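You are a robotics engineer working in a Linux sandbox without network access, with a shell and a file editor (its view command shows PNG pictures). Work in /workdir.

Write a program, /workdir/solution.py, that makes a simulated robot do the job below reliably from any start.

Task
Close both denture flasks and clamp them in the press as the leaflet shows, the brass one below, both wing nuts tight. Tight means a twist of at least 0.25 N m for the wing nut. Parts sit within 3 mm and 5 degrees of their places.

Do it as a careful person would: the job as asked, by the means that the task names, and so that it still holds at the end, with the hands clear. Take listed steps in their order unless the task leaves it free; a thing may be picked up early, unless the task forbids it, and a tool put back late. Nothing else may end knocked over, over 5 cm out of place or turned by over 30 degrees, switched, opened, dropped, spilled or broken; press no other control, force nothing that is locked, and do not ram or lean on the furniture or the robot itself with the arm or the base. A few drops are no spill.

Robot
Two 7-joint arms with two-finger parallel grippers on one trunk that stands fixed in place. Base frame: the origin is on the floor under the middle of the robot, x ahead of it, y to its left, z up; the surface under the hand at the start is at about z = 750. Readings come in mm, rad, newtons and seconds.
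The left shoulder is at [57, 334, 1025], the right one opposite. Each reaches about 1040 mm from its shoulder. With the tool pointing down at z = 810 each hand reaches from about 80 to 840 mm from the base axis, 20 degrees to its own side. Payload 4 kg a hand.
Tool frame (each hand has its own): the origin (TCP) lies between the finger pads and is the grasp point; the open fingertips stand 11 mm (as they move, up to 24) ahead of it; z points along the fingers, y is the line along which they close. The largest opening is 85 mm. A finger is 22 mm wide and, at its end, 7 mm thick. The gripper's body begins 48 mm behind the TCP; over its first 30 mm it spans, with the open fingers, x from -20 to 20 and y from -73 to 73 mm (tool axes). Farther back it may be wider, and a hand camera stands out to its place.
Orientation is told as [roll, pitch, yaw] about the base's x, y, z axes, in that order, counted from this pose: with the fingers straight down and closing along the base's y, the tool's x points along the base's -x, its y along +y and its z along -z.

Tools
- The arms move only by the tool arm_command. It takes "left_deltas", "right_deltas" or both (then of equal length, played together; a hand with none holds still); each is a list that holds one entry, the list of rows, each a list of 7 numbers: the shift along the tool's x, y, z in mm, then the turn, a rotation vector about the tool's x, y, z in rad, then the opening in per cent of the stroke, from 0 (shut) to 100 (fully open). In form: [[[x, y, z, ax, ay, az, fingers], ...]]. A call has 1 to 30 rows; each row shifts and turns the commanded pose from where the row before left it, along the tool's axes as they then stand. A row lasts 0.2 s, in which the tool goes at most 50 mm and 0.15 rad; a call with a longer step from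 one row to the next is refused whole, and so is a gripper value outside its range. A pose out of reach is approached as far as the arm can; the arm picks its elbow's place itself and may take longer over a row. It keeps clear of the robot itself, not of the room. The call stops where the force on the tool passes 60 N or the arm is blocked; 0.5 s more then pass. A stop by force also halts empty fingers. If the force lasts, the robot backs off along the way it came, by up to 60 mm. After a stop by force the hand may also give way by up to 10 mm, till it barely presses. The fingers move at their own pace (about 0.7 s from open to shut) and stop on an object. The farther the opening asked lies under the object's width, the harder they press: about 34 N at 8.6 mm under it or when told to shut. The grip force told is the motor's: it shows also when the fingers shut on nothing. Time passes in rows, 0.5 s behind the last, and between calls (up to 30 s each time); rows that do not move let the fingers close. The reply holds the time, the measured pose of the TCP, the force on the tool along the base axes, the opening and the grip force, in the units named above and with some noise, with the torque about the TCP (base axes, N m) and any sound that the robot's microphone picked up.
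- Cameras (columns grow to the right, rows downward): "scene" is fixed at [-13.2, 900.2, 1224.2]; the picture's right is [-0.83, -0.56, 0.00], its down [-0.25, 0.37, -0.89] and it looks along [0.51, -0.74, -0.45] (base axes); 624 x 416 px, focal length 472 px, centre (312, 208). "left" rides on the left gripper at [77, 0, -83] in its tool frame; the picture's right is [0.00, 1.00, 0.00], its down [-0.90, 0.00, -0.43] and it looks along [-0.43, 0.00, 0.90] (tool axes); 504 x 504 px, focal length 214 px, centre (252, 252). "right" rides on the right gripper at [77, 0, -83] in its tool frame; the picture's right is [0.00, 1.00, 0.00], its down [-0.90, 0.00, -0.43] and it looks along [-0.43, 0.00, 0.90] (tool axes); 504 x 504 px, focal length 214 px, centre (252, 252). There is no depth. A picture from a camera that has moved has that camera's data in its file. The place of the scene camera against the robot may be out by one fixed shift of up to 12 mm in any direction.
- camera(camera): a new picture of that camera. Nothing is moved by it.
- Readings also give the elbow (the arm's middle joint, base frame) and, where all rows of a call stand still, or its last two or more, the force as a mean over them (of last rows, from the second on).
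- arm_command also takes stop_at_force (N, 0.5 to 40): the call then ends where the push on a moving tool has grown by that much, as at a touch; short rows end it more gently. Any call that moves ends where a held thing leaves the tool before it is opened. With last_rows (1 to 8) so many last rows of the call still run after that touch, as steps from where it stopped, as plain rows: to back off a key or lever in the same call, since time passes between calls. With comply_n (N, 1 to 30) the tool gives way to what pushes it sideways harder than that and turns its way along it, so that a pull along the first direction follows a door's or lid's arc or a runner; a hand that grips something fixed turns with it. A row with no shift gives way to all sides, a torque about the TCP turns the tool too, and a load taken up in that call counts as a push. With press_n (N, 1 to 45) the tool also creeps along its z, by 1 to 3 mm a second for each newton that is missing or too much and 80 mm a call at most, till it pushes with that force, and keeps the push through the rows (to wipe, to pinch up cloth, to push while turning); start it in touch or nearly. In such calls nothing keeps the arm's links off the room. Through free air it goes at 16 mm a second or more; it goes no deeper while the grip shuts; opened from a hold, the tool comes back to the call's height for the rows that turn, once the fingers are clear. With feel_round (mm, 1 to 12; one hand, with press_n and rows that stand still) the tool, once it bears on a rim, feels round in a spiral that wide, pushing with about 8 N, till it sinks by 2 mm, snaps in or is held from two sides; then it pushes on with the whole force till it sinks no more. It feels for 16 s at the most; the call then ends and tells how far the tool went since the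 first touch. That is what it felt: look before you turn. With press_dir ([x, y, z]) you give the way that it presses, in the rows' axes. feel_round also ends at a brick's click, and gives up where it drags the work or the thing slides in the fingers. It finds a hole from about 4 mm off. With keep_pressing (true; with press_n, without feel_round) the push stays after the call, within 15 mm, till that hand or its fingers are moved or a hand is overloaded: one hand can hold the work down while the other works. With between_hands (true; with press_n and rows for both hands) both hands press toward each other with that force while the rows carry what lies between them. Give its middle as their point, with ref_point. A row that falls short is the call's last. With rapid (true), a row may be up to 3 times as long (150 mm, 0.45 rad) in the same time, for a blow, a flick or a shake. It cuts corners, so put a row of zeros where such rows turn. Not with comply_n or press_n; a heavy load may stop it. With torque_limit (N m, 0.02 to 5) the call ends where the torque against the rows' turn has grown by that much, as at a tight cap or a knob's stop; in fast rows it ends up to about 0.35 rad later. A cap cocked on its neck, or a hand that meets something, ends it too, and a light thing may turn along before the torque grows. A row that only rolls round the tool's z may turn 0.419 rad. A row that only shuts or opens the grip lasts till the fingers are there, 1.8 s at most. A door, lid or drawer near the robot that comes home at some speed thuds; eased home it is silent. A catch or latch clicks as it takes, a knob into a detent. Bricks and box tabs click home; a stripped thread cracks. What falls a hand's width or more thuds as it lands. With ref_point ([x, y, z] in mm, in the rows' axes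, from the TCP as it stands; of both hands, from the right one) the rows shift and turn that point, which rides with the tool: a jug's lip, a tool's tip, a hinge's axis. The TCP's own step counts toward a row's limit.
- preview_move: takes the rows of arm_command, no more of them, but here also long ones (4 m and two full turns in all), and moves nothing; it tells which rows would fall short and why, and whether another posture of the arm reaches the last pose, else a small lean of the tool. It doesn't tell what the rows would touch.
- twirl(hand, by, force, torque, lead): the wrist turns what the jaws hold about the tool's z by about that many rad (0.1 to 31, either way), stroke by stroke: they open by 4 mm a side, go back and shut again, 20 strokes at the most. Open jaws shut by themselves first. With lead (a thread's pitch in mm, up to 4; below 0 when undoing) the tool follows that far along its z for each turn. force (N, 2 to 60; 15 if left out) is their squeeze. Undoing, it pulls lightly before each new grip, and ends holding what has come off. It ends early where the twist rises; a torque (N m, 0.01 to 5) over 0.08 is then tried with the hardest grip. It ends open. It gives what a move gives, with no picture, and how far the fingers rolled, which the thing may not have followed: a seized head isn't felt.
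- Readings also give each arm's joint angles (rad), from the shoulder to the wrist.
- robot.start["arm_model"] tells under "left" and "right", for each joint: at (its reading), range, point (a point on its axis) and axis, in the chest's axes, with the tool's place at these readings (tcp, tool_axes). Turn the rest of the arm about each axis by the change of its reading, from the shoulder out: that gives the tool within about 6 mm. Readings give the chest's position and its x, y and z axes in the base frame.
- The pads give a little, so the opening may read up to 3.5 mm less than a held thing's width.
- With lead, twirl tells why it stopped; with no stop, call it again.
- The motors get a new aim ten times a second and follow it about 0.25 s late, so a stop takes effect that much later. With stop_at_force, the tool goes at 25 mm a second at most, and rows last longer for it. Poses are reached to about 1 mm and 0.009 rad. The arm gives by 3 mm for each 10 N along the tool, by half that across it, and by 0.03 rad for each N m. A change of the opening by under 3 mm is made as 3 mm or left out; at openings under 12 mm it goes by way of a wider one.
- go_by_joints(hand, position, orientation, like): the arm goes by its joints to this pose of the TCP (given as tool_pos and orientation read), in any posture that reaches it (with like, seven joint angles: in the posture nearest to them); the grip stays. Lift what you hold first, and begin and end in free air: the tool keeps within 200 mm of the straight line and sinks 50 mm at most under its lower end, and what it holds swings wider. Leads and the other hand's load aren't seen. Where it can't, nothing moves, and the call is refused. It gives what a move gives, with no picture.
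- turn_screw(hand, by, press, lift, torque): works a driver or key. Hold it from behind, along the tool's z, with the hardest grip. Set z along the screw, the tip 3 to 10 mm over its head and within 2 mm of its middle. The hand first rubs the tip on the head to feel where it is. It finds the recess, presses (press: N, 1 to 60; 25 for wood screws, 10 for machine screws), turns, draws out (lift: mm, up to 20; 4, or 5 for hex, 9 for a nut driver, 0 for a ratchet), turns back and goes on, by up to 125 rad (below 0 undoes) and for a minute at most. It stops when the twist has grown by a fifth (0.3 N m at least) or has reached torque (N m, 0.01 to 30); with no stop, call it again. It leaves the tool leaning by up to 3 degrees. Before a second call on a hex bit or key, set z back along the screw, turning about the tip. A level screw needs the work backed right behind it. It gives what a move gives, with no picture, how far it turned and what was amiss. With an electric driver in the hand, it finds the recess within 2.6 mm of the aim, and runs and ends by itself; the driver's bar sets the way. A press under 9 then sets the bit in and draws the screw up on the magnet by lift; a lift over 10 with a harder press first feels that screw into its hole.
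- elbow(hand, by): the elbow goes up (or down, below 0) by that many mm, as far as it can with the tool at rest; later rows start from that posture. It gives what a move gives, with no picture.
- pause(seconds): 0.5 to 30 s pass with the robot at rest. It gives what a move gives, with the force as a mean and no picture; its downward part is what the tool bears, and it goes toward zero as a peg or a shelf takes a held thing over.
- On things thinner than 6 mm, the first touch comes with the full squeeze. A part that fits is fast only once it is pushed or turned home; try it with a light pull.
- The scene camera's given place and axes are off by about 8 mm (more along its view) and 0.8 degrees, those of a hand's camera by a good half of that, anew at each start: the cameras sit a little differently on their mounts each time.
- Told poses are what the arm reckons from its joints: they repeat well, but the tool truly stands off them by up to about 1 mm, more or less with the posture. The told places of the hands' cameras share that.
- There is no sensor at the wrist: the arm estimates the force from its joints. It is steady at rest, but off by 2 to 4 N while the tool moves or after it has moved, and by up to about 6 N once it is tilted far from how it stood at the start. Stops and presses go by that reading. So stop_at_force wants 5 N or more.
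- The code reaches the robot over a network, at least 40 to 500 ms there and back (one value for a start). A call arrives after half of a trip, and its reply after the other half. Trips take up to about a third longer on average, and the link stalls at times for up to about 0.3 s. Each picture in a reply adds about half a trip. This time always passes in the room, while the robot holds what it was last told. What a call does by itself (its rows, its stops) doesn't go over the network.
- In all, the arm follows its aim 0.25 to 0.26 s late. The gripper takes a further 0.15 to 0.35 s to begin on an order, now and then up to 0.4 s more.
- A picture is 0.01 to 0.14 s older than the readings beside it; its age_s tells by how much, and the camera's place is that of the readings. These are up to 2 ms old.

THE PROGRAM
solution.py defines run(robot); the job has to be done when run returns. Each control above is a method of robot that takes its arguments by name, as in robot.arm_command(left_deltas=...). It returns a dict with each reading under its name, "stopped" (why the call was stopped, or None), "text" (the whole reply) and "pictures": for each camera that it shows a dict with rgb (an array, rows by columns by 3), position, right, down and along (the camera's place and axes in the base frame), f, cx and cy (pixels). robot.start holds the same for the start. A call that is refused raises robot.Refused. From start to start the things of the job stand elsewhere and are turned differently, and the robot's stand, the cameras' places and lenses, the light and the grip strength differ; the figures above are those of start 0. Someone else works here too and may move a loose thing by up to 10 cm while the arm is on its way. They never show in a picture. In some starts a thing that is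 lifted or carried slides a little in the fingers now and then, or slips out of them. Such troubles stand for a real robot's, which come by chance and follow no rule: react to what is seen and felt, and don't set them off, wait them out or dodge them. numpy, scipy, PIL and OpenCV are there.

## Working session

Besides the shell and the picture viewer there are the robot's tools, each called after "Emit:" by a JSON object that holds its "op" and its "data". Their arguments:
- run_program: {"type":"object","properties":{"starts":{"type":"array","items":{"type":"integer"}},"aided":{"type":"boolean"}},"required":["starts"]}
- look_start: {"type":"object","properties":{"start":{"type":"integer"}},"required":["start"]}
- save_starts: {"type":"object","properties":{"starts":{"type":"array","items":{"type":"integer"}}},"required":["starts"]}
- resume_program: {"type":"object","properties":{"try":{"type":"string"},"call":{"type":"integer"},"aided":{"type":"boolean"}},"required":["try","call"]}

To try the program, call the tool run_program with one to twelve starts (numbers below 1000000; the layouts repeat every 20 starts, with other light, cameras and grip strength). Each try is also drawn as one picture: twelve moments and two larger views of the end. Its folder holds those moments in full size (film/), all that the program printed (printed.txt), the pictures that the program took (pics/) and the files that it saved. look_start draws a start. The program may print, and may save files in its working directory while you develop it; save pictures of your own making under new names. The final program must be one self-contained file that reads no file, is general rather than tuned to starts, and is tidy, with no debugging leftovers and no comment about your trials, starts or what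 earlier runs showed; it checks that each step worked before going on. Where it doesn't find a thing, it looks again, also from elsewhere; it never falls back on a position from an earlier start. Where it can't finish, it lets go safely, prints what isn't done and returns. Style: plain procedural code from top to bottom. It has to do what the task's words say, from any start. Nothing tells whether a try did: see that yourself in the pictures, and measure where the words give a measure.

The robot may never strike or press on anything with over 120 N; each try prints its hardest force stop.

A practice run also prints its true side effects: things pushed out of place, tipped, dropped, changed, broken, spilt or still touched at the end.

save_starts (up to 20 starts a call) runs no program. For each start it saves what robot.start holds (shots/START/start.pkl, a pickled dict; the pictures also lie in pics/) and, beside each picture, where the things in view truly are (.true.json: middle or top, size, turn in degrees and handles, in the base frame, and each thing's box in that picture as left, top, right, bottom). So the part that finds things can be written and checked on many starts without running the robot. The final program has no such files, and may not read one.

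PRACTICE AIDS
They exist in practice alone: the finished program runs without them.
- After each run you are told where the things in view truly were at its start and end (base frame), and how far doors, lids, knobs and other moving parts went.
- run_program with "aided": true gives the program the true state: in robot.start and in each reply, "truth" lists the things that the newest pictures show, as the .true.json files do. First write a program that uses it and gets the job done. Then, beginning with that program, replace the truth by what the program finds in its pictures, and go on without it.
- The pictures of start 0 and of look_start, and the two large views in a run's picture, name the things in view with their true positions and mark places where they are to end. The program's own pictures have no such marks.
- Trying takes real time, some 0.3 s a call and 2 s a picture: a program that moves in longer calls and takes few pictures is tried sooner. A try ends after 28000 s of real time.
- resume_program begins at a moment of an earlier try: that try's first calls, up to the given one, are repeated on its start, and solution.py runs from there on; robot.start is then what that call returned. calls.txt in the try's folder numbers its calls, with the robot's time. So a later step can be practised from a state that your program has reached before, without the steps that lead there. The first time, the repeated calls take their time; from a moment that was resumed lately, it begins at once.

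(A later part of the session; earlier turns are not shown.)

```bash
cd /workdir; cat src/2_*.py
```

```text
# ---------------------------------------------------------------- pictures

MOUNT = {"left": np.eye(4), "right": np.eye(4)}    # each camera's true frame within its given frame
TABLE_TINT = {"left": 0, "right": 0}                # the table's colour in each camera
CAMERA_PRISM = 6                                    # the camera's own housing in hand_shape


def make_view(hand, picture, tool, gap):
    """A picture with its camera, its tint (red, yellow, brightness), gradients and edges by direction."""
    given = np.eye(4)
    given[:3] = np.array([picture[key] for key in ("right", "down", "along", "position")], float).T
    rgb = np.asarray(picture["rgb"], np.float32)
    red, green, blue = cv2.split(np.log(cv2.GaussianBlur(rgb, (0, 0), 0.8) + 6))
    smooth = cv2.GaussianBlur(np.sqrt(rgb + 4), (0, 0), 0.7)
    gx, gy = cv2.Sobel(smooth, -1, 1, 0, scale=1 / 8), cv2.Sobel(smooth, -1, 0, 1, scale=1 / 8)
    energy = (gx ** 2 + gy ** 2).sum(2)
    noise = 2.5 * math.sqrt(np.median(energy[:len(energy) // 2])) + 0.04
    edges = []
    for nx, ny in unit(np.arange(8) * PI / 8).tolist():
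        across = ((gx * nx + gy * ny) ** 2).sum(2)
        clarity = (4 * across - 3 * energy).clip(0) / (across + 2 * noise ** 2)
        edges.append((255 * cv2.GaussianBlur(clarity, (0, 0), 1.3)).astype(np.uint8))
    return dict(hand=hand, given=given, tool=tool, gap=gap, f=picture["f"], size=np.array(rgb.shape[1::-1]),
                centre=np.array([picture["cx"], picture["cy"]]) - 0.5, gx=gx, gy=gy, noise=noise,
                tint=np.dstack([red - green, green - blue, green]), edges=np.array(edges),
                fingers=np.delete(hand_shape(gap)["faces"], CAMERA_PRISM, 0) @ inv(tool))


def camera_of(view):
    return view["given"] @ MOUNT[view["hand"]]


def project(view, points):
    """These points' pixels and depths."""
    local = apply(inv(camera_of(view)), points)
    depth = np.maximum(local[..., 2:], 1)
    return view["centre"] + view["f"] * local[..., :2] / depth, depth


def edge_normals(view, pixels, headings):
    """The normals in the picture of edges that run along these directions."""
    direction = headings @ camera_of(view)[:3, :3]
    run = direction[:, :2] - (pixels - view["centre"]) / view["f"] * direction[:, 2:]
    return run[:, ::-1] * (1, -1) / (norm(run, axis=1, keepdims=True) + 1e-6)


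def direction_of(normals, count):
    return np.round(np.arctan2(normals[:, 1], normals[:, 0]) * count / PI).astype(int) % count


def in_picture(view, pixels):
    return (pixels > 4).all(-1) & (pixels < view["size"] - 5).all(-1)


def sample(image, pixels):
    """The image at these pixels (a table of them), 0 outside it."""
    return cv2.remap(image, pixels.astype(np.float32), None, cv2.INTER_LINEAR)


def hidden(faces, points, eye, margin):
    """Which points lie behind these prisms, grown by the margin, as seen from the eye."""
    start = faces[..., :3] @ points.T + faces[..., 3:] - margin
    change = faces[..., :3] @ (eye - points).T
    crossing = -start / np.where(np.abs(change) < 1e-9, 1e-9, change)
    enter = np.where(change <= -1e-9, crossing, 0).max(1).clip(0)
    leave = np.where(change > -1e-9, crossing, 1).min(1).clip(None, 1)
    return (enter < leave).any(0)


def visible_edges(view, shape, frame, others):
    """The shape's edge points and directions (in its own frame) that this view shows."""
    eye = camera_of(view)[:3, 3]
    own_eye = apply(inv(frame), eye)
    points, headings = [shape["points"]], [shape["headings"]]
    for x, y, radius, low, high in shape["rounds"]:
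        dx, dy = own_eye[:2] - (x, y)
        if math.hypot(dx, dy) > 1.5 * radius:
            for side in (-1, 1):
                spot = (x, y) + radius * unit(math.atan2(dy, dx) + side * math.acos(radius / math.hypot(dx, dy)))
                point, heading = along_line(np.r_[spot, low], np.r_[spot, high], shape["spacing"])
                points.append(point)
                headings.append(heading)
    points, headings = np.concatenate(points), np.concatenate(headings)
    world = apply(frame, points)
    pixels, depth = project(view, world)
    keep = in_picture(view, pixels) & (depth[:, 0] > 25)
    points, headings, world = points[keep], headings[keep], world[keep]
    keep = ~hidden(shape["faces"], points, own_eye, -0.6) & ~hidden(view["fingers"], world, eye, 0.8)
    middle = apply(frame, shape["middle"])
    for other in others:
        solid = SHAPES[other["kind"]]
        centre = apply(other["frame"], solid["middle"])
        nearest = np.clip((centre - middle) @ (eye - middle) / norm(eye - middle) ** 2, 0, 1)
        if norm(middle + nearest * (eye - middle) - centre) < solid["radius"] + shape["radius"]:
            keep &= ~hidden(solid["faces"] @ inv(other["frame"]), world, eye, -0.4)
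    return points[keep], headings[keep]


def edge_offsets(view, pixels, normals, width):
    """For each point: how far along its normal the picture has an edge, and how clearly (0 to 1)."""
    steps = np.arange(-math.ceil(2 * width + 2), math.ceil(2 * width + 2) + 0.1, 0.5)
    line = pixels[:, None] + steps[:, None] * normals[:, None]
    gx, gy = sample(view["gx"], line), sample(view["gy"], line)
    nx, ny = normals[:, 0, None, None], normals[:, 1, None, None]
    across, sideways = ((gx * nx + gy * ny) ** 2).sum(2), ((gx * ny - gy * nx) ** 2).sum(2)
    size = np.sqrt(across)
    before, here, after = size[:, :-2], size[:, 1:-1], size[:, 2:]
    place = steps[1:-1] + 0.25 * (after - before) / np.maximum(2 * here - before - after, 1e-6)
    clarity = (across - 3 * sideways).clip(0)[:, 1:-1] / (across[:, 1:-1] + view["noise"] ** 2)
    clarity *= (here >= before) & (here > after)
    nearness = np.exp(-0.5 * (place.clip(-99, 99) / width) ** 2)
    weight = clarity * nearness * np.sqrt(here)
    return (weight * place).sum(1) / (weight.sum(1) + 1e-9), (clarity * nearness).max(1)


def freedom(*spreads, axes=np.eye(4)):
    """How far a fit may move a frame, along and then about these axes, as a stiffness."""
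    rotation = np.kron(np.eye(2), axes[:3, :3])
    return rotation @ np.diag(1 / np.square(spreads)) @ rotation.T


LOOSE = freedom(20, 20, 5, 0.2, 0.2, 0.3)
LEVEL = freedom(20, 20, 0.02, 1e-4, 1e-4, 0.3)
FIXED = freedom(0.02, 0.02, 0.02, 1e-4, 1e-4, 1e-4)


def fit(kind, frame, views, others, prior, widths=(6, 4, 2, 1.2), calibrate=False):
    """Move the frame till the shape's edges lie on those in the views; with calibrate, the camera too.

    Returns the frame and a score: the share of its visible edges that the views bear out.
    """
    shape, count = SHAPES[kind], 12 if calibrate else 6
    stiffness = block_diag(prior, freedom(5, 5, 5, 0.01, 0.01, 0.01))[:count, :count]
    moved = np.zeros(count)
    for stage, width in enumerate(widths):
        if stage % 2 == 0:
            edges = [visible_edges(view, shape, frame, others) for view in views]
        for _ in range(4):
            matrix, vector = stiffness.copy(), -stiffness @ moved
            clear, total = np.zeros(4), np.full(4, 2.5)
            middle = apply(frame, shape["middle"])
            for view, (points, headings) in zip(views, edges):
                if len(points) == 0:
                    continue
                camera, world = camera_of(view), apply(frame, points)
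                pixels, depth = project(view, world)
                normals = edge_normals(view, pixels, headings @ frame[:3, :3].T)
                offsets, clarity = edge_offsets(view, pixels, normals, width)
                slope = np.c_[view["f"] * normals, -(normals * (pixels - view["centre"])).sum(1)] / depth
                rows = np.c_[slope @ camera[:3, :3].T, np.cross(world - middle, slope @ camera[:3, :3].T),
                             -slope, -np.cross(apply(inv(camera), world), slope)][:, :count]
                weighted = rows.T * clarity / width ** 2
                matrix += weighted @ rows
                vector += weighted @ offsets
                direction = direction_of(normals, 4)
                clear, total = clear + np.bincount(direction, clarity, 4), total + np.bincount(direction, minlength=4)
            step = np.linalg.solve(matrix, vector)
            moved += step
            frame = shift(*step[:3]) @ about(middle, turn(*step[3:6])) @ frame
            if calibrate:
                MOUNT[views[0]["hand"]] = MOUNT[views[0]["hand"]] @ shift(*step[6:9]) @ turn(*step[9:])
    if kind in SMALL:           # one long edge must not pass for a small thing
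        return frame, np.sqrt(clear / total).mean() ** 2
    return frame, clear.sum() / total.sum()


def scan(kind, frames, offsets, views, others):
    """For each frame, the offset at which the shape's edges meet the most edges: scores and frames."""
    results = []
    for frame in frames:
        total, count = np.zeros(len(offsets)), np.full(len(offsets), 10.0)
        for view in views:
            points, headings = visible_edges(view, SHAPES[kind], frame, others)
            world, headings = apply(frame, points[::2]), headings[::2] @ frame[:3, :3].T
            normals = edge_normals(view, project(view, world)[0], headings)
            direction = direction_of(normals, 8)
            pixels = project(view, world + offsets[:, None])[0]
            inside = in_picture(view, pixels)
            column, row = np.moveaxis(np.round(pixels * inside[..., None]).astype(int), -1, 0)
            total += (view["edges"][direction, row, column] * inside).sum(1)
            count += inside.sum(1)
        best = np.argmax(total / count)
        results.append((total[best] / count[best], shift(*offsets[best]) @ frame))
    return sorted(results, key=lambda result: -result[0])


def match(kind, frames, offsets, views, others, prior, tries=4):
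    """Scan, then fit the most promising frames. Returns the best as fit does."""
    widths = (3, 2, 1.5, 1.2) if kind in SMALL else (6, 4, 2, 1.2)
    fits = [fit(kind, frame, views, others, prior, widths)
            for _, frame in scan(kind, frames, offsets, views, others)[:tries]]
    return max(fits, key=lambda result: result[1])


def offset_grid(reach, step, heights=(0,)):
    line = np.arange(-reach, reach + 0.1, step)
    return np.array([(x, y, z) for x in line for y in line for z in heights], float)


def nearest_views(views, point, count):
    """The views that show this point best: near, and clear of the picture's border and the fingers."""
    def badness(view):
        (column, row), depth = project(view, np.asarray(point, float))
        margin = min(column, view["size"][0] - column, row, 0.62 * view["size"][1] - row) * depth[0] / view["f"]
        return norm(camera_of(view)[:3, 3] - point) + 4 * max(0, 70 - margin)
    ranked = sorted(views, key=badness)[:count]
    return [view for view in ranked if badness(view) < badness(ranked[0]) + 250]


def has_colour(tint, colour):
    red, yellow = tint[..., 0], tint[..., 1]
    return {"brass": yellow > 0.17, "pink": (red > 0.2) & (yellow < 0.08), "blue": red + yellow < -0.45,
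            "grey": (red + yellow > -0.45) & (yellow < 0.1) & (red < 0.1), "table": abs(red + yellow) < 0.07}[colour]


def colour_share(views, points, colour):
    tints = np.concatenate([sample(view["tint"], project(view, points[None])[0])[0] - TABLE_TINT[view["hand"]]
                            for view in views])
    return has_colour(tints, colour).mean()


# ---------------------------------------------------------------- finding things

CELL = 2.0
GRID = np.dstack(np.meshgrid(np.arange(100, 1000, CELL), np.arange(-760, 760, CELL), indexing="ij"))


def from_above(view, height, others=()):
    """The view's tint laid out on the grid at this height, and how much each cell of it counts."""
    free = np.ones(view["size"][::-1], np.float32)
    clouds = [apply(thing["frame"], SHAPES[thing["kind"]]["points"]) for thing in others if thing["kind"] != "board"]
    for cloud in clouds + [apply(view["tool"], hand_shape(view["gap"])["points"])]:
        pixels, depth = project(view, cloud)
        if (depth > 20).any():
            cv2.fillConvexPoly(free, cv2.convexHull(pixels[depth[:, 0] > 20].astype(np.int32)), 0)
    free = cv2.erode(free, np.ones((9, 9)), borderValue=0)
    points, eye = np.dstack([GRID, np.full(GRID.shape[:2], height)]), camera_of(view)[:3, 3]
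    pixels, depth = project(view, points)
    weight = sample(free, pixels) * (depth[..., 0] > 30) * ((eye[2] - height) / norm(points - eye, axis=2)) ** 12
    pixels = pixels.clip(0, view["size"] - 1)
    return sample(view["tint"], pixels) - TABLE_TINT[view["hand"]], weight


def learn_table_tint(hand, views):
    """The table is the commonest of the warm colours."""
    middle = (abs(GRID[..., 0] - 530) < 180) & (abs(GRID[..., 1] - 80) < 520)
    TABLE_TINT[hand] = 0
    tints = np.concatenate([tint[middle & (weight > 0.05)]
                            for tint, weight in (from_above(view, TABLE) for view in views)])
    ranked = tints[np.argsort(tints[:, 0] + tints[:, 1])]
    TABLE_TINT[hand] = np.median(ranked[int(0.72 * len(ranked)):int(0.9 * len(ranked))], 0)


def table_extent(views):
    """The lowest and highest x and y at which the views show the table."""
    total, weights = 0, 1e-4
    for view in views:
        tint, weight = from_above(view, TABLE)
        total, weights = total + weight * has_colour(tint, "table"), weights + weight
    cells = GRID[cv2.morphologyEx(np.uint8(total / weights > 0.5), cv2.MORPH_OPEN, np.ones((15, 15))) > 0]
    return np.percentile(cells, (0.2, 99.8), 0)


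def evidence(kind, tint, seen):
    """How much each cell looks like the middle of such a thing."""
    if kind in ("press", "bar", "spring"):
        size = {"press": 45, "bar": 22, "spring": 7}[kind] / CELL
        mask = np.float32(has_colour(tint, "brass" if kind == "spring" else "blue") & seen)
        return cv2.GaussianBlur(mask, (0, 0), size) - cv2.GaussianBlur(mask, (0, 0), 2.5 * size)
    gx, gy = (cv2.Sobel(tint * np.float32([2, 2, 1]), -1, dx, 1 - dx, scale=1 / 8) for dx in (0, 1))
    xx, xy, yy = (gx * gx).sum(2) * seen, (gx * gy).sum(2) * seen, (gy * gy).sum(2) * seen
    scale = xx + yy + (0.08 if kind == "nut" else 0.04) ** 2
    straight, slanted, energy = (xx - yy) / scale, 2 * xy / scale, (xx + yy) / scale
    if kind == "nut":
        straight, slanted, energy = (cv2.GaussianBlur(a, (0, 0), 10 / CELL) for a in (straight, slanted, energy))
        return energy - np.hypot(straight, slanted)
    x, y = np.mgrid[-54:55:CELL, -54:55:CELL]
    band, angle = np.exp(-0.5 * ((np.hypot(x, y) - 43) / 3) ** 2), 2 * np.arctan2(y, x)
    return sum(cv2.filter2D(a, -1, band * wave(angle) / band.sum()) for a, wave in ((straight, np.cos), (slanted, np.sin)))


def likely_spots(kind, views, others, region, count):
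    """The places within the region, best first, where the views show something like this kind."""
    total, weights = 0, 0.002
    for view in views:
        tint, weight = from_above(view, TABLE + (25 if kind in FLASK else 15), others)
        total, weights = total + weight * evidence(kind, tint, (weight > 0) & region), weights + weight
    likeness, spots = total / weights * region, []
    least = max(0.12, 0.45 * likeness.max())
    for _ in range(count):
        best = np.unravel_index(np.argmax(likeness), likeness.shape)
        if likeness[best] > least:
            spots.append(GRID[best])
        likeness[norm(GRID - GRID[best], axis=2) < (30 if kind in SMALL else 60)] = 0
    return spots


def resting_frames(kind):
    """The ways such a thing can lie on the table, about the origin."""
    if kind in ("press", "board", "leaflet"):
        return [turn(z=a - PI / 2) for a in (np.arange(-0.9, 0.91, 0.15) if kind == "press" else np.arange(-0.4, 0.41, 0.05))]
    yaws = [turn(z=a) for a in np.arange(24) * PI / 12]
    if kind == "spring":
        frames = [np.eye(4)] + [yaw @ SIDEWAYS for yaw in yaws[:12]]
    elif kind == "nut":
        frames = yaws[:12] + [yaw @ turn(x=tip) for yaw in yaws for tip in (PI / 2, 2.16)]
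    else:
        frames = [turn(z=a) for a in np.arange(18) * PI / 18]
    return [shift(*-middle_of(kind, frame)[:2], -lowest_point(kind, frame)) @ frame for frame in frames]


def locate(kind, spot, views, others, again=True):
    """The best frame for such a thing near this spot, and its score."""
    views = nearest_views(views, (*spot, TABLE + 15), 4 if kind in ("press", "board", "leaflet") else 3)
    frames = [shift(*spot, TABLE) @ frame for frame in resting_frames(kind)]
    if kind in ("press", "board", "leaflet"):
        offsets = offset_grid(28, 4) if kind == "press" else offset_grid(114, 6)
        return match(kind, frames, offsets, views, others, LEVEL)
    if kind in SMALL:
        frame, score = match(kind, frames, offset_grid(14, 2, (0, 8)), views, others, freedom(6, 6, 0.1, 0.1, 0.1, 0.2), 8)
        middle = middle_of(kind, frame)[:2]
        if again and norm(middle - spot) > 10:
            return max((frame, score), locate(kind, middle, views, others, False), key=lambda result: result[1])
        return frame, score
    offsets = offset_grid(32 if kind == "bar" else 12, 4 if kind == "bar" else 3, (0, 6, 12))
    frame, score = match(kind, frames, offsets, views, others, LOOSE)
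    if kind == "bottom":
        frame = max(frame, frame @ turn(z=PI), key=lambda way: colour_share(views, apply(way, GUM), "pink"))
    return frame, score


def colour_of(kind, frame, views):
    """The colour of such a thing at this frame; None if the views show no colour that it can have."""
    views = nearest_views(views, frame[:3, 3], 2)
    gum = max(colour_share(views, apply(frame @ turn(z=half), GUM), "pink") for half in HALVES)
    if kind in FLASK and (gum > 0.12) != (kind == "bottom"):
        return None
    probes = apply(frame, SHAPES[kind]["probes"])
    if kind in FLASK and colour_share(views, probes, "brass") > 0.25:
        return "brass"
    colour = {"press": "blue", "bar": "blue", "spring": "brass"}.get(kind, "grey")
    return colour if colour_share(views, probes, colour) > 0.5 else None


def recognise(kinds, spots, views, others):
    """What lies at these spots, if it is of one of these kinds: sightings, the surest first."""
    sightings = []
    for spot in spots:
        fits = [(kind, *locate(kind, spot, views, others)) for kind in kinds]
        fits = [dict(kind=kind, colour=colour_of(kind, frame, views), frame=frame, score=score)
                for kind, frame, score in fits]
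        sightings += sorted((seen for seen in fits if seen["colour"]), key=lambda seen: -seen["score"])[:1]
    return sorted(sightings, key=lambda seen: -seen["score"])


def detect(kinds, views, others, region):
    return recognise(kinds, likely_spots(kinds[0], views, others, region, 8 if kinds == FLASK else 5), views, others)
```

```bash
cd /workdir; cat src/3_*.py src/4_*.py
```

```text
# ---------------------------------------------------------------- moving
# A pose is x, y, z, the tool's yaw (which counts whole turns, as the wrist does) and its lean about x and y.

class Trouble(Exception):
    """A step did not go as planned."""


class NotFound(Exception):
    """Something that the job needs is nowhere to be seen."""


class OutOfReach(Trouble):
    """The arm's joints could not follow a move."""


DOWN = np.diag([-1.0, 1.0, -1.0, 1.0])
SHOULDER = {"left": np.array([58.0, 334.0, 1025.0]), "right": np.array([58.0, -334.0, 1025.0])}
MIDDLE_YAW = {"left": 2.7, "right": -3.55}
REST = {"left": np.array([430, 400, 1030, 2.8, 0, 0.0]), "right": np.array([420, -310, 1030, -3.4, 0, 0.0])}
REST_JOINTS = {"left": [-0.89, 0.49, -1.26, 1.64, 0.47, 1.37, 0], "right": [0.97, 0.5, 1.2, 1.6, -0.45, 1.37, 0]}
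WRIST = (0, 0, -309.5)
SHORTEST, LONGEST = 258, 726    # from the shoulder to the wrist
OPEN = 85
GIVE = 0.3                      # of the arm along the tool, in mm for each newton

STATE = {}      # the robot, its last reply, the table's extent, the press and the held thing
AIM = {}        # each hand's commanded pose
OPENING = {}    # each hand's commanded opening
THINGS = []     # everything on the table whose place is known


def frame_of(pose):
    return shift(*pose[:3]) @ turn(*pose[4:]) @ turn(z=pose[3]) @ DOWN


def middle_yaw(hand, frame):
    """The yaw at which the wrist's last joint stands near the middle of its range."""
    x, y, _ = apply(frame, WRIST) - SHOULDER[hand]
    return MIDDLE_YAW[hand] + math.atan2(y, x)


def pose_of(hand, frame, near=None):
    near = middle_yaw(hand, frame) if near is None else near
    upright = frame @ DOWN
    lean = tilt_of(upright) * unit(math.atan2(upright[1, 2], upright[0, 2]) + PI / 2)
    yaw = yaw_of(turn(*-lean) @ upright)
    return np.array([*frame[:3, 3], near + wrap(yaw - near), *lean])


def twist_of(hand, pose):
    return pose[3] - middle_yaw(hand, frame_of(pose))


def raised(pose, height):
    return pose + (0, 0, height, 0, 0, 0)


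def strain(hand, pose):
    """How awkward this pose is for the arm: 0 if easy, infinite if out of its reach."""
    length, twist = norm(apply(frame_of(pose), WRIST) - SHOULDER[hand]), abs(twist_of(hand, pose))
    crossing = pose[1] < REST["right"][1] + 170 if hand == "left" else pose[1] > REST["left"][1] - 170
    if not SHORTEST < length < LONGEST or twist > 2.7 or crossing:
        return math.inf
    return max(0, length - 680, 310 - length) / 25 + max(0, twist - 1.8) * 1.5


def tool(hand):
    frame = shift(*STATE["reply"][hand + "_tool_pos"])
    frame[:3, :3] = Rotation.from_euler("xyz", STATE["reply"][hand + "_orientation"]).as_matrix()
    return frame @ DOWN


def finger_gap(hand):
    return STATE["reply"][hand + "_finger_gap"]


def call(control, **arguments):
    robot = STATE["robot"]
    try:
        reply = getattr(robot, control)(**arguments)
    except robot.Refused as refusal:
        raise Trouble(f"{control} was refused: {refusal}")
    if "left_tool_pos" in reply:
        STATE["reply"] = reply
    return reply


def look(hand):
    picture = call("camera", camera=hand)["pictures"][hand]
    return make_view(hand, picture, tool(hand), min(round(finger_gap(hand)), OPEN))


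def rows_to(hand, poses):
    frames = [frame_of(pose) for pose in [AIM[hand], *poses]]
    steps = [inv(before) @ after for before, after in zip(frames, frames[1:])]
    return {hand + "_deltas": [[[*step[:3, 3].tolist(), *rotation_vector(step).tolist(), 100 * OPENING[hand] / OPEN]
                                for step in steps]]}


def lose(hand):
    """Note that the held thing has fallen: it is to be sought under the hand, or on its seat if that is nearer."""
    thing, STATE["held"] = STATE["held"], None
    if thing:
        last = middle_of(thing["kind"], tool(hand) @ thing["held"])
        spots = shift(*last[:2], TABLE), STATE["press"]["frame"] @ thing["place"]
        thing["frame"], *thing["guesses"] = sorted(spots, key=lambda spot: norm(spot[:2, 3] - last[:2]) - 25 * (spot[2, 3] > TABLE))
    raise Trouble("it has slipped out of the fingers")


def command(hand, poses, **options):
    """One call, a row to each pose. Tells whether it ended at the touch or twist that the options ask for."""
    reply = call("arm_command", **rows_to(hand, poses), **options)
    stop = reply["stopped"] or next((key for key in reply if "out of reach" in key), None)
    line = np.concatenate([np.linspace(a, b, 20) for a, b in zip([AIM[hand], *poses], poses)])
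    errors = line - pose_of(hand, tool(hand), line[:, 3].mean())
    errors[:, 3] = wrap(errors[:, 3])
    nearest = np.argmin(norm(errors * (1, 1, 1, 100, 100, 100), axis=1))
    measured = line[nearest] - errors[nearest]
    AIM[hand] = np.array(poses[-1]) if not stop else line[nearest] if "row's line" in stop else measured
    if "press_n" in options:
        AIM[hand] = np.r_[measured[:3], AIM[hand][3:]]
    if stop and "out of reach" in stop:
        raise OutOfReach(stop)
    if stop and "left the tool" in stop:
        lose(hand)
    if stop and not options:
        raise Trouble(stop.split(";")[0])
    return bool(stop)


def move(hand, *poses, speed=45, turning=0.14, **options):
    """Go along the lines through these poses, easing in and out. Speeds are for a row."""
    corners = np.array([AIM[hand], *poses])
    change = np.diff(corners, axis=0)
    rows = np.maximum(norm(change[:, :3], axis=1) / speed, (abs(change[:, 3]) + norm(change[:, 4:], axis=1)) / turning)
    along = np.r_[0, np.cumsum(rows + 1e-6)]
    stretches = np.linspace(0, along[-1], math.ceil(along[-1] / 26) + 1)
    for begin, end in zip(stretches, stretches[1:]):
        count = math.ceil(end - begin) + (3 if end - begin > 1 else 0)
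        pace = np.minimum(np.minimum(np.arange(count), np.arange(count)[::-1]) + 1, 4)
        marks = begin + (end - begin) * np.cumsum(pace) / pace.sum()
        if command(hand, list(np.array([np.interp(marks, along, column) for column in corners.T]).T), **options):
            return True
    return False


def touch(hand, *poses, force=8):
    """Move slowly, and tell whether something stopped the hand on the way."""
    return move(hand, *poses, speed=4.5, stop_at_force=force)


def set_fingers(hand, opening):
    if OPENING[hand] != opening:
        OPENING[hand] = opening
        command(hand, [AIM[hand]])


def go_to_rest_by_joints(hand):
    pose = REST[hand]
    reply = call("go_by_joints", hand=hand, position=pose[:3].tolist(), orientation=[0, 0, float(pose[3])],
                 like=REST_JOINTS[hand])
    AIM[hand] = pose_of(hand, tool(hand)) if reply["stopped"] else pose.copy()
    if reply["stopped"]:
        raise Trouble(reply["stopped"].split(";")[0])


def out_of_posture(hand):
    """Whether the wrist has flipped over or the elbow has wandered, as they do after many moves."""
    joints = STATE["reply"][hand + "_joint angles"]
    return joints[5] < 0 or joints[1] < 0 or abs(joints[2] - REST_JOINTS[hand][2]) > 0.9


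# ---------------------------------------------------------------- keeping clear

def others_than(thing):
    return [other for other in THINGS if other is not thing and other["frame"] is not None]


def height_map(things):
    """The top of these things over each cell of the grid. A wall stands at the table's right edge."""
    heights = np.where(GRID[..., 1] < STATE["table"][0, 1], 2000, TABLE).astype(np.float32)
    for thing in things:
        shape = SHAPES[thing["kind"]]
        near = norm(GRID - apply(thing["frame"], shape["middle"])[:2], axis=2) < shape["radius"] + 4
        faces = shape["faces"] @ inv(thing["frame"])
        upward = np.where(abs(faces[..., 2:3]) < 1e-6, 1e-6, faces[..., 2:3])
        level = -(faces[..., :2] @ GRID[near].T + faces[..., 3:]) / upward
        top, bottom = np.where(upward > 0, level, np.inf).min(1), np.where(upward < 0, level, -np.inf).max(1)
        heights[near] = np.maximum(heights[near], np.where(top >= bottom, top, 0).max(0))
    return heights


def widened(heights, margin):
    size = 2 * round(margin / CELL) + 1
    return cv2.dilate(heights, cv2.getStructuringElement(cv2.MORPH_ELLIPSE, (size, size)))


def headroom(heights, frame, cloud):
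    """How far the cloud, set at this frame, could sink before it touches."""
    points = apply(frame, cloud)
    cells = np.round((points[:, :2] - GRID[0, 0]) / CELL).astype(int).clip(0, np.array(heights.shape) - 1)
    return (points[:, 2] - heights[cells[:, 0], cells[:, 1]]).min()


def sweep(hand, start, goal):
    """Poses from start to goal, swung round the shoulder so that the arm neither folds nor stretches more."""
    ends = np.array([start, goal])
    x, y = (ends[:, :2] - SHOULDER[hand][:2]).T
    count = 2 + int(max(norm(goal[:2] - start[:2]) / 14, norm(goal[3:] - start[3:]) / 0.1))
    poses = np.linspace(start, goal, count)
    radius, bearing = np.linspace(*np.hypot(x, y), count), np.linspace(*np.arctan2(y, x), count)
    poses[:, :2] = SHOULDER[hand][:2] + radius[:, None] * unit(bearing)
    return poses


def route(hand, corners, heights, cloud, room):
    """Poses that take the cloud through the corners, as low as leaves this room; None if out of reach."""
    poses = np.concatenate([sweep(hand, a, b) for a, b in zip(corners, corners[1:])])
    lowest = []
    for pose in poses:
        frame = frame_of(pose)
        x, y, z = apply(frame, WRIST) - SHOULDER[hand]
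        unfolded = math.sqrt(max((SHORTEST + 4) ** 2 - x ** 2 - y ** 2, 0)) - z if math.hypot(x, y) < SHORTEST + 4 else -999
        lowest.append(pose[2] + max(room - headroom(heights, frame, cloud), unfolded))
    lowest = np.array([max(lowest[max(index - 1, 0):index + 2]) for index in range(len(poses))])
    lowest[[0, -1]] = np.maximum(lowest[[0, -1]], poses[[0, -1], 2])
    lowest = np.minimum(np.maximum.accumulate(lowest), np.maximum.accumulate(lowest[::-1])[::-1])
    index = np.arange(len(poses))
    poses[:, 2] = (lowest - 16 * abs(index[:, None] - index)).max(1)
    if any(strain(hand, pose) == math.inf for pose in poses[1:]):
        return None
    return [*poses, corners[-1]]


def best_route(hand, start, goal, heights, cloud, room):
    """The lower of the ways to the goal: direct, or by the front of the press."""
    ways = [[start, goal]]
    press = STATE["press"]["frame"]
    for end in (start, goal):
        if press is not None and norm(end[:2] - press[:2, 3]) < 130:
            ways += [[start, end - np.r_[ahead * press[:3, 1], 0, 0, 0], goal] for ahead in (140, 190)]
    routes = [poses for poses in (route(hand, way, heights, cloud, room) for way in ways) if poses]
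    return min(routes, key=lambda poses: np.mean(poses, 0)[2] + np.max(poses, 0)[2] + len(poses), default=None)


def go_clear(hand, goal, load):
    """Go to the goal clear of all known things. A load is the held thing's cloud in the tool's frame."""
    cloud = hand_cloud(min(round(finger_gap(hand)), OPEN))
    cloud = cloud if load is None else np.r_[cloud, load]
    heights = np.maximum(height_map(others_than(STATE["held"])), TABLE + 45)    # loose things may have been moved
    for margin, room in ((20, 25), (12, 10), (6, 5))[0 if load is None else 1:]:
        poses = best_route(hand, AIM[hand], goal, widened(heights, margin), cloud, room)
        if poses:
            move(hand, *poses, speed=45 if load is None else 28, turning=0.14 if load is None else 0.11)
            AIM[hand] += 0.35 * (pose_of(hand, tool(hand), goal[3]) - AIM[hand])
            return
    raise Trouble("there is no clear way")


def rest(hand, load=None):
    """Bring the arm to its rest: in a clear line as far as it can, and the remainder by its joints."""
    with contextlib.suppress(OutOfReach):
        go_clear(hand, REST[hand], load)
    go_to_rest_by_joints(hand)


def travel(hand, goal, load=None):
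    """Go to the goal, by way of the rest if the arm's posture calls for it."""
    light = load is None or STATE["held"]["kind"] in SMALL
    if not (light and out_of_posture(hand)):
        with contextlib.suppress(OutOfReach):
            return go_clear(hand, goal, load)
    rest(hand, load)
    go_clear(hand, goal, load)


def make_room_for(hand):
    other = "left" if hand == "right" else "right"
    if norm(AIM[other][:3] - REST[other][:3]) > 20:
        rest(other)


# ---------------------------------------------------------------- looking about

SURVEY = {"left": ((520, PI / 2), (330, PI / 2), (150, PI / 2), (330, 3 * PI / 2)),
          "right": ((-330, -PI / 2), (-140, -PI / 2), (-200, -3 * PI / 2))}
SURE = {"bottom": 0.5, "ring": 0.55, "lid": 0.55, "bar": 0.5, "spring": 0.36, "nut": 0.36, "press": 0.4}


def on_table():
    return ((GRID > STATE["table"][0] + 6) & (GRID < STATE["table"][1] - 6)).all(2)


def look_from(hand, poses):
    make_room_for(hand)
    views = []
    for pose in poses:
        travel(hand, pose)
        set_fingers(hand, OPEN)
        views.append(look(hand))
    return views


def survey(x):
    """Views of the whole table, from this far ahead."""
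    return [view for hand, stations in SURVEY.items()
            for view in look_from(hand, [np.array([x, y, 1010, yaw, 0, 0]) for y, yaw in stations])]


def vantage(hand, point, height, twist, heights):
    """A clear pose from which the camera shows this point, with the wrist turned so far from its middle."""
    yaw = middle_yaw(hand, shift(*point) @ DOWN) + twist
    options = []
    for aside in offset_grid(140, 20):
        pose = np.array([*(point[:2] + 35 * unit(yaw) + aside[:2]), height, yaw, 0, 0])
        pose[2] += max(0, 26 - headroom(heights, frame_of(pose), hand_cloud(OPEN)))
        options.append((norm(aside) + 0.7 * pose[2] + 25 * strain(hand, pose), pose))
    return min(options, key=lambda option: option[0])[1]


def look_around(hand, point, height, twists):
    heights = widened(height_map(others_than(None)), 20)
    poses = [vantage(hand, point, height, twist, heights) for twist in twists]
    if abs(poses[0][3] - AIM[hand][3]) > abs(poses[-1][3] - AIM[hand][3]):
        poses.reverse()
    return look_from(hand, poses)


def shift_press(frame):
    """Note this frame for the press, with all that sits in it. Returns the change."""
    press = STATE["press"]
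    change = frame @ inv(press["frame"])
    for thing in THINGS:
        if thing is press or thing.get("done"):
            thing["frame"] = change @ thing["frame"]
    return change


def find_press():
    """Find the table and the press, and learn from the press how the cameras sit. Returns the views."""
    press = STATE["press"]
    for x in (470, 380, 540):
        views = survey(x)
        for hand in MOUNT:
            learn_table_tint(hand, [view for view in views if view["hand"] == hand])
        STATE["table"] = table_extent(views)
        for seen in detect(("press",), views, [], on_table())[:1]:
            press["frame"], scores = seen["frame"], []
            for hand in ("right", "left"):
                views += look_around(hand, press["frame"][:3, 3], 990, (-1.7, 0, 1.7))
                press["frame"], _ = fit("press", press["frame"], [view for view in views if view["hand"] == hand],
                                        [], LEVEL, (8, 5, 3, 2, 1.2, 1), calibrate=True)
                scores += [fit("press", press["frame"], [view], [], FIXED, (1.2,))[1] for view in views[-3:]]
            if min(scores) > SURE["press"]:
                return views
            MOUNT.update(left=np.eye(4), right=np.eye(4))
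    raise NotFound("the press was not found")


def find_furniture(views):
    """The leaflet stands behind the press, and a board with pegs or ridges lies on each side of it."""
    centre = STATE["press"]["frame"][:2, 3]
    for kind, aside, fittings in (("leaflet", (165, 0), []),
                                  ("board", (-60, 285), [("peg", 40, -33.5), ("peg", 100, -33.5)]),
                                  ("board", (-60, -285), [("ridge", 70, -39.5), ("ridge", 70, -109)])):
        frame, _ = locate(kind, centre + aside, views, others_than(None))
        THINGS.append(dict(kind=kind, frame=frame))
        THINGS.extend(dict(kind=fitting, frame=frame @ shift(x, y)) for fitting, x, y in fittings)


def frames_of(thing, sightings, sureness):
    return [seen["frame"] for seen in sightings if (seen["kind"], seen["colour"]) == (thing["kind"], thing["colour"])
            and seen["score"] > sureness * SURE[thing["kind"]]]


def take_stock(views):
    """Find all parts that are not yet in the press, the large ones first."""
    loose = [thing for thing in THINGS if "place" in thing and not thing["done"]]
    for thing in loose:
        thing["frame"] = None
    for kinds in (("bar",), FLASK, ("spring",), ("nut",)):
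        wanted = [thing for thing in loose if thing["kind"] in kinds]
        sightings = detect(kinds, views, others_than(None), on_table()) if wanted else []
        for thing in wanted:
            thing["guesses"] = frames_of(thing, sightings, 0.7)
            next_guess(thing)


def next_guess(thing):
    """Take the next place at which the thing may be and no other thing is."""
    taken = [middle_of(other["kind"], other["frame"]) for other in others_than(thing) if other.get("done") is False]
    free = [frame for frame in thing["guesses"]
            if all(norm(middle_of(thing["kind"], frame) - middle) > 18 for middle in taken)]
    thing["frame"], thing["guesses"] = free[0] if free else None, free[1:]


def settle(thing, views):
    """Fit the thing's frame to the views; set it level if it stands flat on the table or a board."""
    kind, others = thing["kind"], others_than(thing)
    frame, score = fit(kind, thing["frame"], views, others, LOOSE, (2, 1.5, 1.2))
    lowest = lowest_point(kind, frame)
    support = TABLE if max(lowest, frame[2, 3] if tilt_of(frame) < 0.2 else 0) < TABLE + 4 else TABLE + 8
    if kind in SMALL and tilt_of(frame) > 0.7 and abs(lowest - support) < 4:
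        frame, score = fit(kind, shift(z=support - lowest) @ frame, views, others, freedom(5, 5, 0.02, 0.01, 0.01, 0.2), (2, 1.2))
    elif tilt_of(frame) < 0.2 and abs(frame[2, 3] - support) < 4:
        level = fit(kind, shift(*frame[:2, 3], support) @ turn(z=yaw_of(frame)), views, others, LEVEL, (2, 1.2))
        if tilt_of(frame) < 0.04 or level[1] > score - (0.08 if kind in SMALL else 0.02):
            frame, score = level
    thing["frame"] = frame
    return score


def seat_of(thing):
    return STATE["press"]["frame"] @ thing["place"]


def see_in_press(thing, views):
    """Whether the views show the thing on or just over its seat."""
    kind, seat = thing["kind"], seat_of(thing)
    frames = [seat @ turn(z=yaw) for yaw in {"nut": np.arange(12) * PI / 12, "spring": (0,)}.get(kind, (-0.2, 0, 0.2))]
    frame, score = match(kind, frames + [thing["frame"]], offset_grid(12, 3, (0, 4, 8)), views, others_than(thing), LOOSE)
    seen = score > SURE[kind] and frame[2, 3] > seat[2, 3] - 2.5 and colour_of(kind, frame, views) == thing["colour"]
    thing["frame"] = frame if seen else thing["frame"]
    return seen


def inspect(thing):
    """Look closely where the thing is thought to be, and round about. Returns views of it, or None."""
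    kind, others = thing["kind"], others_than(thing)
    kinds = FLASK if kind in FLASK else (kind,)
    for _ in range(3):
        middle = middle_of(kind, thing["frame"])
        hand = min(SHOULDER, key=lambda side: norm(middle - SHOULDER[side]) - 100 * (side == "left"))
        views = look_around(hand, middle, max(middle[2] + 75, TABLE + 95), (-0.7, 0.7))
        if norm(thing["frame"][:3, 3] - seat_of(thing)[:3, 3]) < 40 and see_in_press(thing, views):
            return views
        around = on_table() & (norm(GRID - middle[:2], axis=2) < 170)
        frames = (frames_of(thing, recognise(kinds, [middle[:2]], views, others), 1)
                  or frames_of(thing, detect(kinds, views, others, around), 0.8))
        if not frames:
            return None
        thing["frame"] = frames[0]
        if norm(middle_of(kind, frames[0]) - middle) < 25:
            return views if settle(thing, views) > SURE[kind] and lowest_point(kind, thing["frame"]) > TABLE - 4 else None
    return None


def look_again(x):
    """Survey the table anew: things may have been moved, the press too."""
    views, press = survey(x), STATE["press"]
    stack = [thing for thing in THINGS if thing.get("done")]
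    frame, score = fit("press", press["frame"], views, stack, LEVEL)
    if score < SURE["press"]:
        frames = [press["frame"] @ turn(z=yaw) for yaw in np.arange(-0.9, 0.91, 0.1)]
        frame, score = match("press", frames, offset_grid(120, 4), nearest_views(views, frame[:3, 3], 4), [], LEVEL)
    if score > 0.7 * SURE["press"]:
        shift_press(frame)
    take_stock(views)
    STATE["stale"] = False


def find(thing):
    """Close views of the thing, after looking over the whole table again if need be."""
    for x in (None, 470, 380, 540):
        if x:
            look_again(x)
        thing["guesses"].append(seat_of(thing))
        while thing["frame"] is not None or thing["guesses"]:
            views = thing["frame"] is not None and inspect(thing)
            if views:
                return views
            next_guess(thing)
    raise NotFound(f"the {thing['name']} was not found")
```

```bash
cd /workdir; cat src/5_*.py src/7_*.py
```

```text
# ---------------------------------------------------------------- choosing a grip

APPROACH = 45   # the last stretch to a grip, along the fingers
EAR = 62        # from a flask part's middle to the end of its ear


def pinch(point, yaw, width, lean=0.0, depth=0.0, cost=0.0, slack=16, makeshift=False):
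    """A grip, with the fingertips that deep past the point. A makeshift only serves to set the thing aside."""
    frame = shift(*point) @ turn(z=yaw) @ turn(y=lean) @ DOWN @ shift(z=depth - hand_tip(width))
    return dict(frame=frame, width=round(width), opening=round(width) + slack, cost=cost,
                pivot=(0, 0, hand_tip(width) - 4.5), makeshift=makeshift)


def leaning(grip, lean, makeshift):
    """The grip with the fingers leaning about their closing line, and no lower than before."""
    tip = (0, 0, hand_tip(grip["width"]))
    return dict(grip, frame=shift(z=11 * abs(math.sin(lean))) @ grip["frame"] @ about(tip, turn(y=lean)),
                cost=grip["cost"] + 7 * abs(lean), makeshift=grip["makeshift"] or makeshift)


def upright_grips(kind):
    if kind == "bottom":        # across the denture: the flask is wider than the hand opens
        return [pinch((3.4 * side, 2.7, 25), PI / 2 + side * 0.67 + half, 60.5) for side in (-1, 1) for half in HALVES]
    if kind == "ring":          # between an ear's end and the inside, or else by the wall
        ears = [pinch((0, 50 * side, z), half, 24, cost=z / 10) for side in (-1, 1) for z in (4, 11) for half in HALVES]
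        return ears + [pinch((*(41.5 * unit(a + PI / 2)), 11), a + half, 5, cost=5)
                       for a in (-0.55, 0.55, PI - 0.55, PI + 0.55) for half in HALVES]
    if kind == "lid":           # across an ear, with the lid on the camera's side
        return [pinch((0, 55.5 * side, z), side * PI / 2, 18, cost=z - slack / 20, slack=slack)
                for side in (-1, 1) for z in (0.6, 2.5) for slack in (16, 10)]
    if kind == "bar":
        return [pinch((x, 0, z), half, 40, cost=abs(x) / 5 + z / 4, makeshift=z > 8 or abs(x) > 10)
                for x in (0, -10, 10, -22, 22) for z in (1.5, 4, 8.5, 9.3) for half in HALVES]
    if kind == "spring":
        return [pinch((0, 0, z), yaw, 20.5, cost=z / 8) for z in (6, 10) for yaw in np.arange(12) * PI / 6]
    return [pinch((0, 0, z), half, 21, cost=z / 8) for z in (4.5, 8) for half in HALVES]    # the hub, beside the wings


def lying_grips(kind, roll):
    """Grips that close level. The fingers slant, so that the thing can be stood up."""
    if kind == "spring":
        return [pinch((0, 0, 11), PI / 2 + half, 20.5, side * lean, depth, cost=-depth / 4, makeshift=lean > 1)
                for half in HALVES for side in (-1, 1) for lean in (0.7, 0.8, 0.9, 1.2, 1.5) for depth in (0, 3, 6)]
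    return [pinch((0, 0, 14), roll + PI / 2 + half, 48, side * lean, depth, cost=-depth, makeshift=True)
            for half in HALVES for side in (-1, 1) for lean in (1.1, 1.3, 1.55, 1.9, 2.05) for depth in (4, 5.5, 7)]


def is_lying(thing):
    return thing["kind"] in SMALL and tilt_of(thing["frame"]) > 0.7


def ways_to_hold(thing):
    """The thing's frame, and any other that describes it as well, each with its grips."""
    kind, frame = thing["kind"], thing["frame"]
    if not is_lying(thing):
        allowed = 0.3 if kind in ("bar", "spring") else 0
        return [(frame, leaning(grip, lean, abs(lean) > allowed))
                for grip in upright_grips(kind) for lean in (0, -0.3, 0.3, -0.55, 0.55)]
    roll = math.atan2(-frame[2, 0], frame[2, 1])    # the turn about its own axis that brings its x level
    frames = [frame] if kind == "nut" else [frame @ turn(z=roll) @ about((0, 0, 11), turn(x=half)) for half in HALVES]
    return [(frame, grip) for frame in frames for grip in lying_grips(kind, roll)]


def seats_for(thing):
    """The frames in the press at which the thing sits right."""
    count = {"bottom": 1, "spring": 12, "nut": 12}.get(thing["kind"], 2)
    return [(seat_of(thing) @ turn(z=2 * PI * index / count), 0) for index in range(count)]


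def free_spots(thing):
    """Frames on clear, flat ground in easy reach, where the thing can be set down and taken anew; with costs."""
    kind, seat = thing["kind"], seat_of(thing)
    heights, spots = height_map(others_than(thing)), []
    for level in (TABLE, TABLE + 8):
        room = CELL * cv2.distanceTransform(np.uint8((abs(heights - level) < 1) & on_table()), cv2.DIST_L2, 5)
        clear = room[::15, ::15] > SHAPES[kind]["radius"] + (28 if kind in SMALL else 12)
        spots += [(x, y, level) for x, y in GRID[::15, ::15][clear]]
    easy = np.array([430, np.clip(thing["frame"][1, 3], 0, 200), TABLE])
    tips = (0,)
    if is_lying(thing):         # stood up if that can be done, else laid on its side; a nut rights itself from a slant
        tips = (-1.5, 1.5, 0) if kind == "spring" else (-1.5, 1.5, -0.5, -0.3, 0.3, 0.5)
    return [(shift(*spot) @ turn(z=yaw_of(seat) + yaw) @ shift(z=10.5 * abs(math.sin(tip))) @ turn(x=tip),
             norm(spot - easy) / 100 + abs(yaw) / 3 + 4 * abs(tip))
            for spot in sorted(spots, key=lambda spot: norm(spot - easy))[:8]
            for yaw in np.arange(-3, 5) * PI / 4 for tip in tips]


def swung(frame, grip, angle, inset=0.0):
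    """The tool's frame while a lid at this frame stands on its far ear, swung up by the angle in the fingers."""
    pivot = apply(grip["frame"], grip["pivot"])
    side = np.sign(pivot[1])
    return (frame @ shift(y=side * inset * min(1, angle / 0.8)) @ about((0, -side * EAR, 0), turn(x=side * angle))
            @ about(pivot, turn(x=-side * angle)) @ grip["frame"])


def awkwardness(hand, kind, frame, grip, opening, maps, limit=99):
    """The cost of having the hand at this grip on a thing at this frame; infinite if over the limit or impossible."""
    there = frame @ grip["frame"]
    stations = [(there, grip["width"]), (there, opening), (there @ shift(z=-APPROACH), opening)]
    if kind == "lid":
        stations += [(swung(frame, grip, angle), grip["width"]) for angle in (0.4, 0.8)]
    pose = pose_of(hand, there)
    cost = strain(hand, pose) + strain(hand, raised(pose, APPROACH + 12)) + 2 * norm(pose[4:])
    for station, gap in stations:
        if cost > limit or headroom(maps[0], station, hand_cloud(gap)) < 0.2:
            return math.inf
        cost += 0.7 * sum(headroom(heights, station, hand_cloud(gap)) < 0.2 for heights in maps[1:])
    return cost


def choose(thing, seats, makeshift):
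    """The best hand, the thing's frame, a grip and one of the seats to take it to; None if there is no way."""
    kind, heights = thing["kind"], height_map(others_than(thing))
    maps, options = [widened(heights, margin) for margin in (2, 6, 12)], []
    for hand in SHOULDER:
        for frame, grip in ways_to_hold(thing):
            if grip["makeshift"] and not makeshift:
                continue
            cost = grip["cost"] + awkwardness(hand, kind, frame, grip, grip["opening"], maps)
            cost += sum((hand == used) + 2 * (norm(grip["frame"] - tried) < 1) for used, tried in thing["tried"])
            options += [(cost + extra, hand, frame, grip, seat) for seat, extra in seats if cost < math.inf]
    best, least = None, math.inf
    for cost, hand, frame, grip, seat in sorted(options, key=lambda option: option[0]):
        if cost >= least:
            break
        cost += awkwardness(hand, kind, seat, grip, grip["width"] + 8, maps, min(least - cost, 99))
        start, goal = pose_of(hand, frame @ grip["frame"]), pose_of(hand, seat @ grip["frame"])
        cost += 0.1 * abs(goal[3] - start[3])
        if cost < least and best_route(hand, raised(start, 25), raised(goal, clearance(kind, seat)), maps[1],
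                                       np.r_[hand_cloud(grip["width"]), load_of(kind, inv(grip["frame"]))], 5):
            best, least = (hand, frame, grip, seat), cost
    return best


def load_of(kind, held):
    return apply(held, SHAPES[kind]["points"])


def clearance(kind, seat):
    """How far above this seat the thing is held before it is lowered."""
    on_posts = kind not in FLASK and seat[2, 3] > TABLE + 50
    return TABLE + POST_HEIGHT + 11 - seat[2, 3] if on_posts else 28


# ---------------------------------------------------------------- the job

def list_parts():
    """The parts in the leaflet's order, each with its place in the press."""
    parts, z = [], BASE_HEIGHT
    for metal, colour in (("brass", "brass"), ("alloy", "grey")):
        for kind in FLASK:
            parts.append((f"{metal} {kind}", kind, colour, shift(z=z)))
            z += HEIGHT[kind]
    parts.append(("bar", "bar", "blue", shift(z=z)))
    for kind, colour, foot in (("spring", "brass", z + HEIGHT["bar"]), ("nut", "grey", POST_HEIGHT - 3)):
        parts += [(f"{order} {kind}", kind, colour, shift(x, 0, foot)) for order, x in zip(("first", "second"), POSTS)]
    return [dict(name=name, kind=kind, colour=colour, place=place, frame=None, done=False, guesses=[], tried=[], troubles=0)
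            for name, kind, colour, place in parts]


def move_part(thing):
    """Find the part and take it to its place, or to a spot from which that can be done."""
    kind, views = thing["kind"], find(thing)
    if not sits_on(thing, seat_of(thing)):
        plan = choose(thing, seats_for(thing), makeshift=False)
        direct, plan = plan is not None, plan or choose(thing, free_spots(thing), makeshift=True)
        if plan is None:
            raise Trouble("there is no way to take it")
        hand, thing["frame"], grip, seat = plan
        pick_up(hand, thing, grip, views)
        if not direct:
            return set_aside(hand, thing, seat)
        set_in_press(hand, thing, seat)
        if kind == "nut":
            return run_down(hand, thing)
        release(hand)
        if settle(thing, [look(hand)]) < 0.6 * SURE[kind] or not sits_on(thing, seat):
            raise Trouble("it does not lie right")
    thing.update(done=True, frame=seat_of(thing) @ turn(z=(kind == "nut") * yaw_of(inv(seat_of(thing)) @ thing["frame"])))


def attempt(step, thing):
    """Run the step. After a trouble, get the hands free; after two, look at everything anew."""
    try:
        if STATE["stale"]:
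            look_again(470)
        return step(thing)
    except Trouble as trouble:
        print(f"{thing['name']}: {trouble}")
        thing["troubles"] += 1
        STATE["stale"] |= thing["troubles"] % 2 == 0
        let_go()


def install(thing):
    for _ in range(10):
        attempt(move_part, thing)
        if thing["done"]:
            return
    raise Trouble(f"the {thing['name']} could not be put in place")


def clamp(nuts):
    """Tighten the nuts in turn, till neither gives any more."""
    for _ in range(10):
        if all([attempt(tighten, nut) for nut in nuts]):
            return
    raise Trouble("the nuts could not be tightened")


def prepare(robot):
    STATE.update(robot=robot, reply=robot.start, held=None, busy=None, stale=False, table=GRID[[0, -1], [0, -1]],
                 press=dict(kind="press", colour="blue", frame=None))
    parts = list_parts()
    THINGS[:] = [STATE["press"], *parts]
    for hand in ("right", "left"):
        OPENING[hand] = OPEN
        go_to_rest_by_joints(hand)
    return parts


def run(robot):
    parts = prepare(robot)
    try:
        views = find_press()
        find_furniture(views)
        take_stock(views)
        for thing in parts:
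            install(thing)
        clamp(parts[:-3:-1])
        print("Both flasks are clamped in the press and both nuts are tight.")
    except (Trouble, NotFound) as trouble:
        print(f"Stopped: {trouble}. Not done:", *[thing["name"] + "," for thing in parts if not thing["done"]], "tightening")
    for hand in REST:
        with contextlib.suppress(Trouble):
            rest(hand)
```

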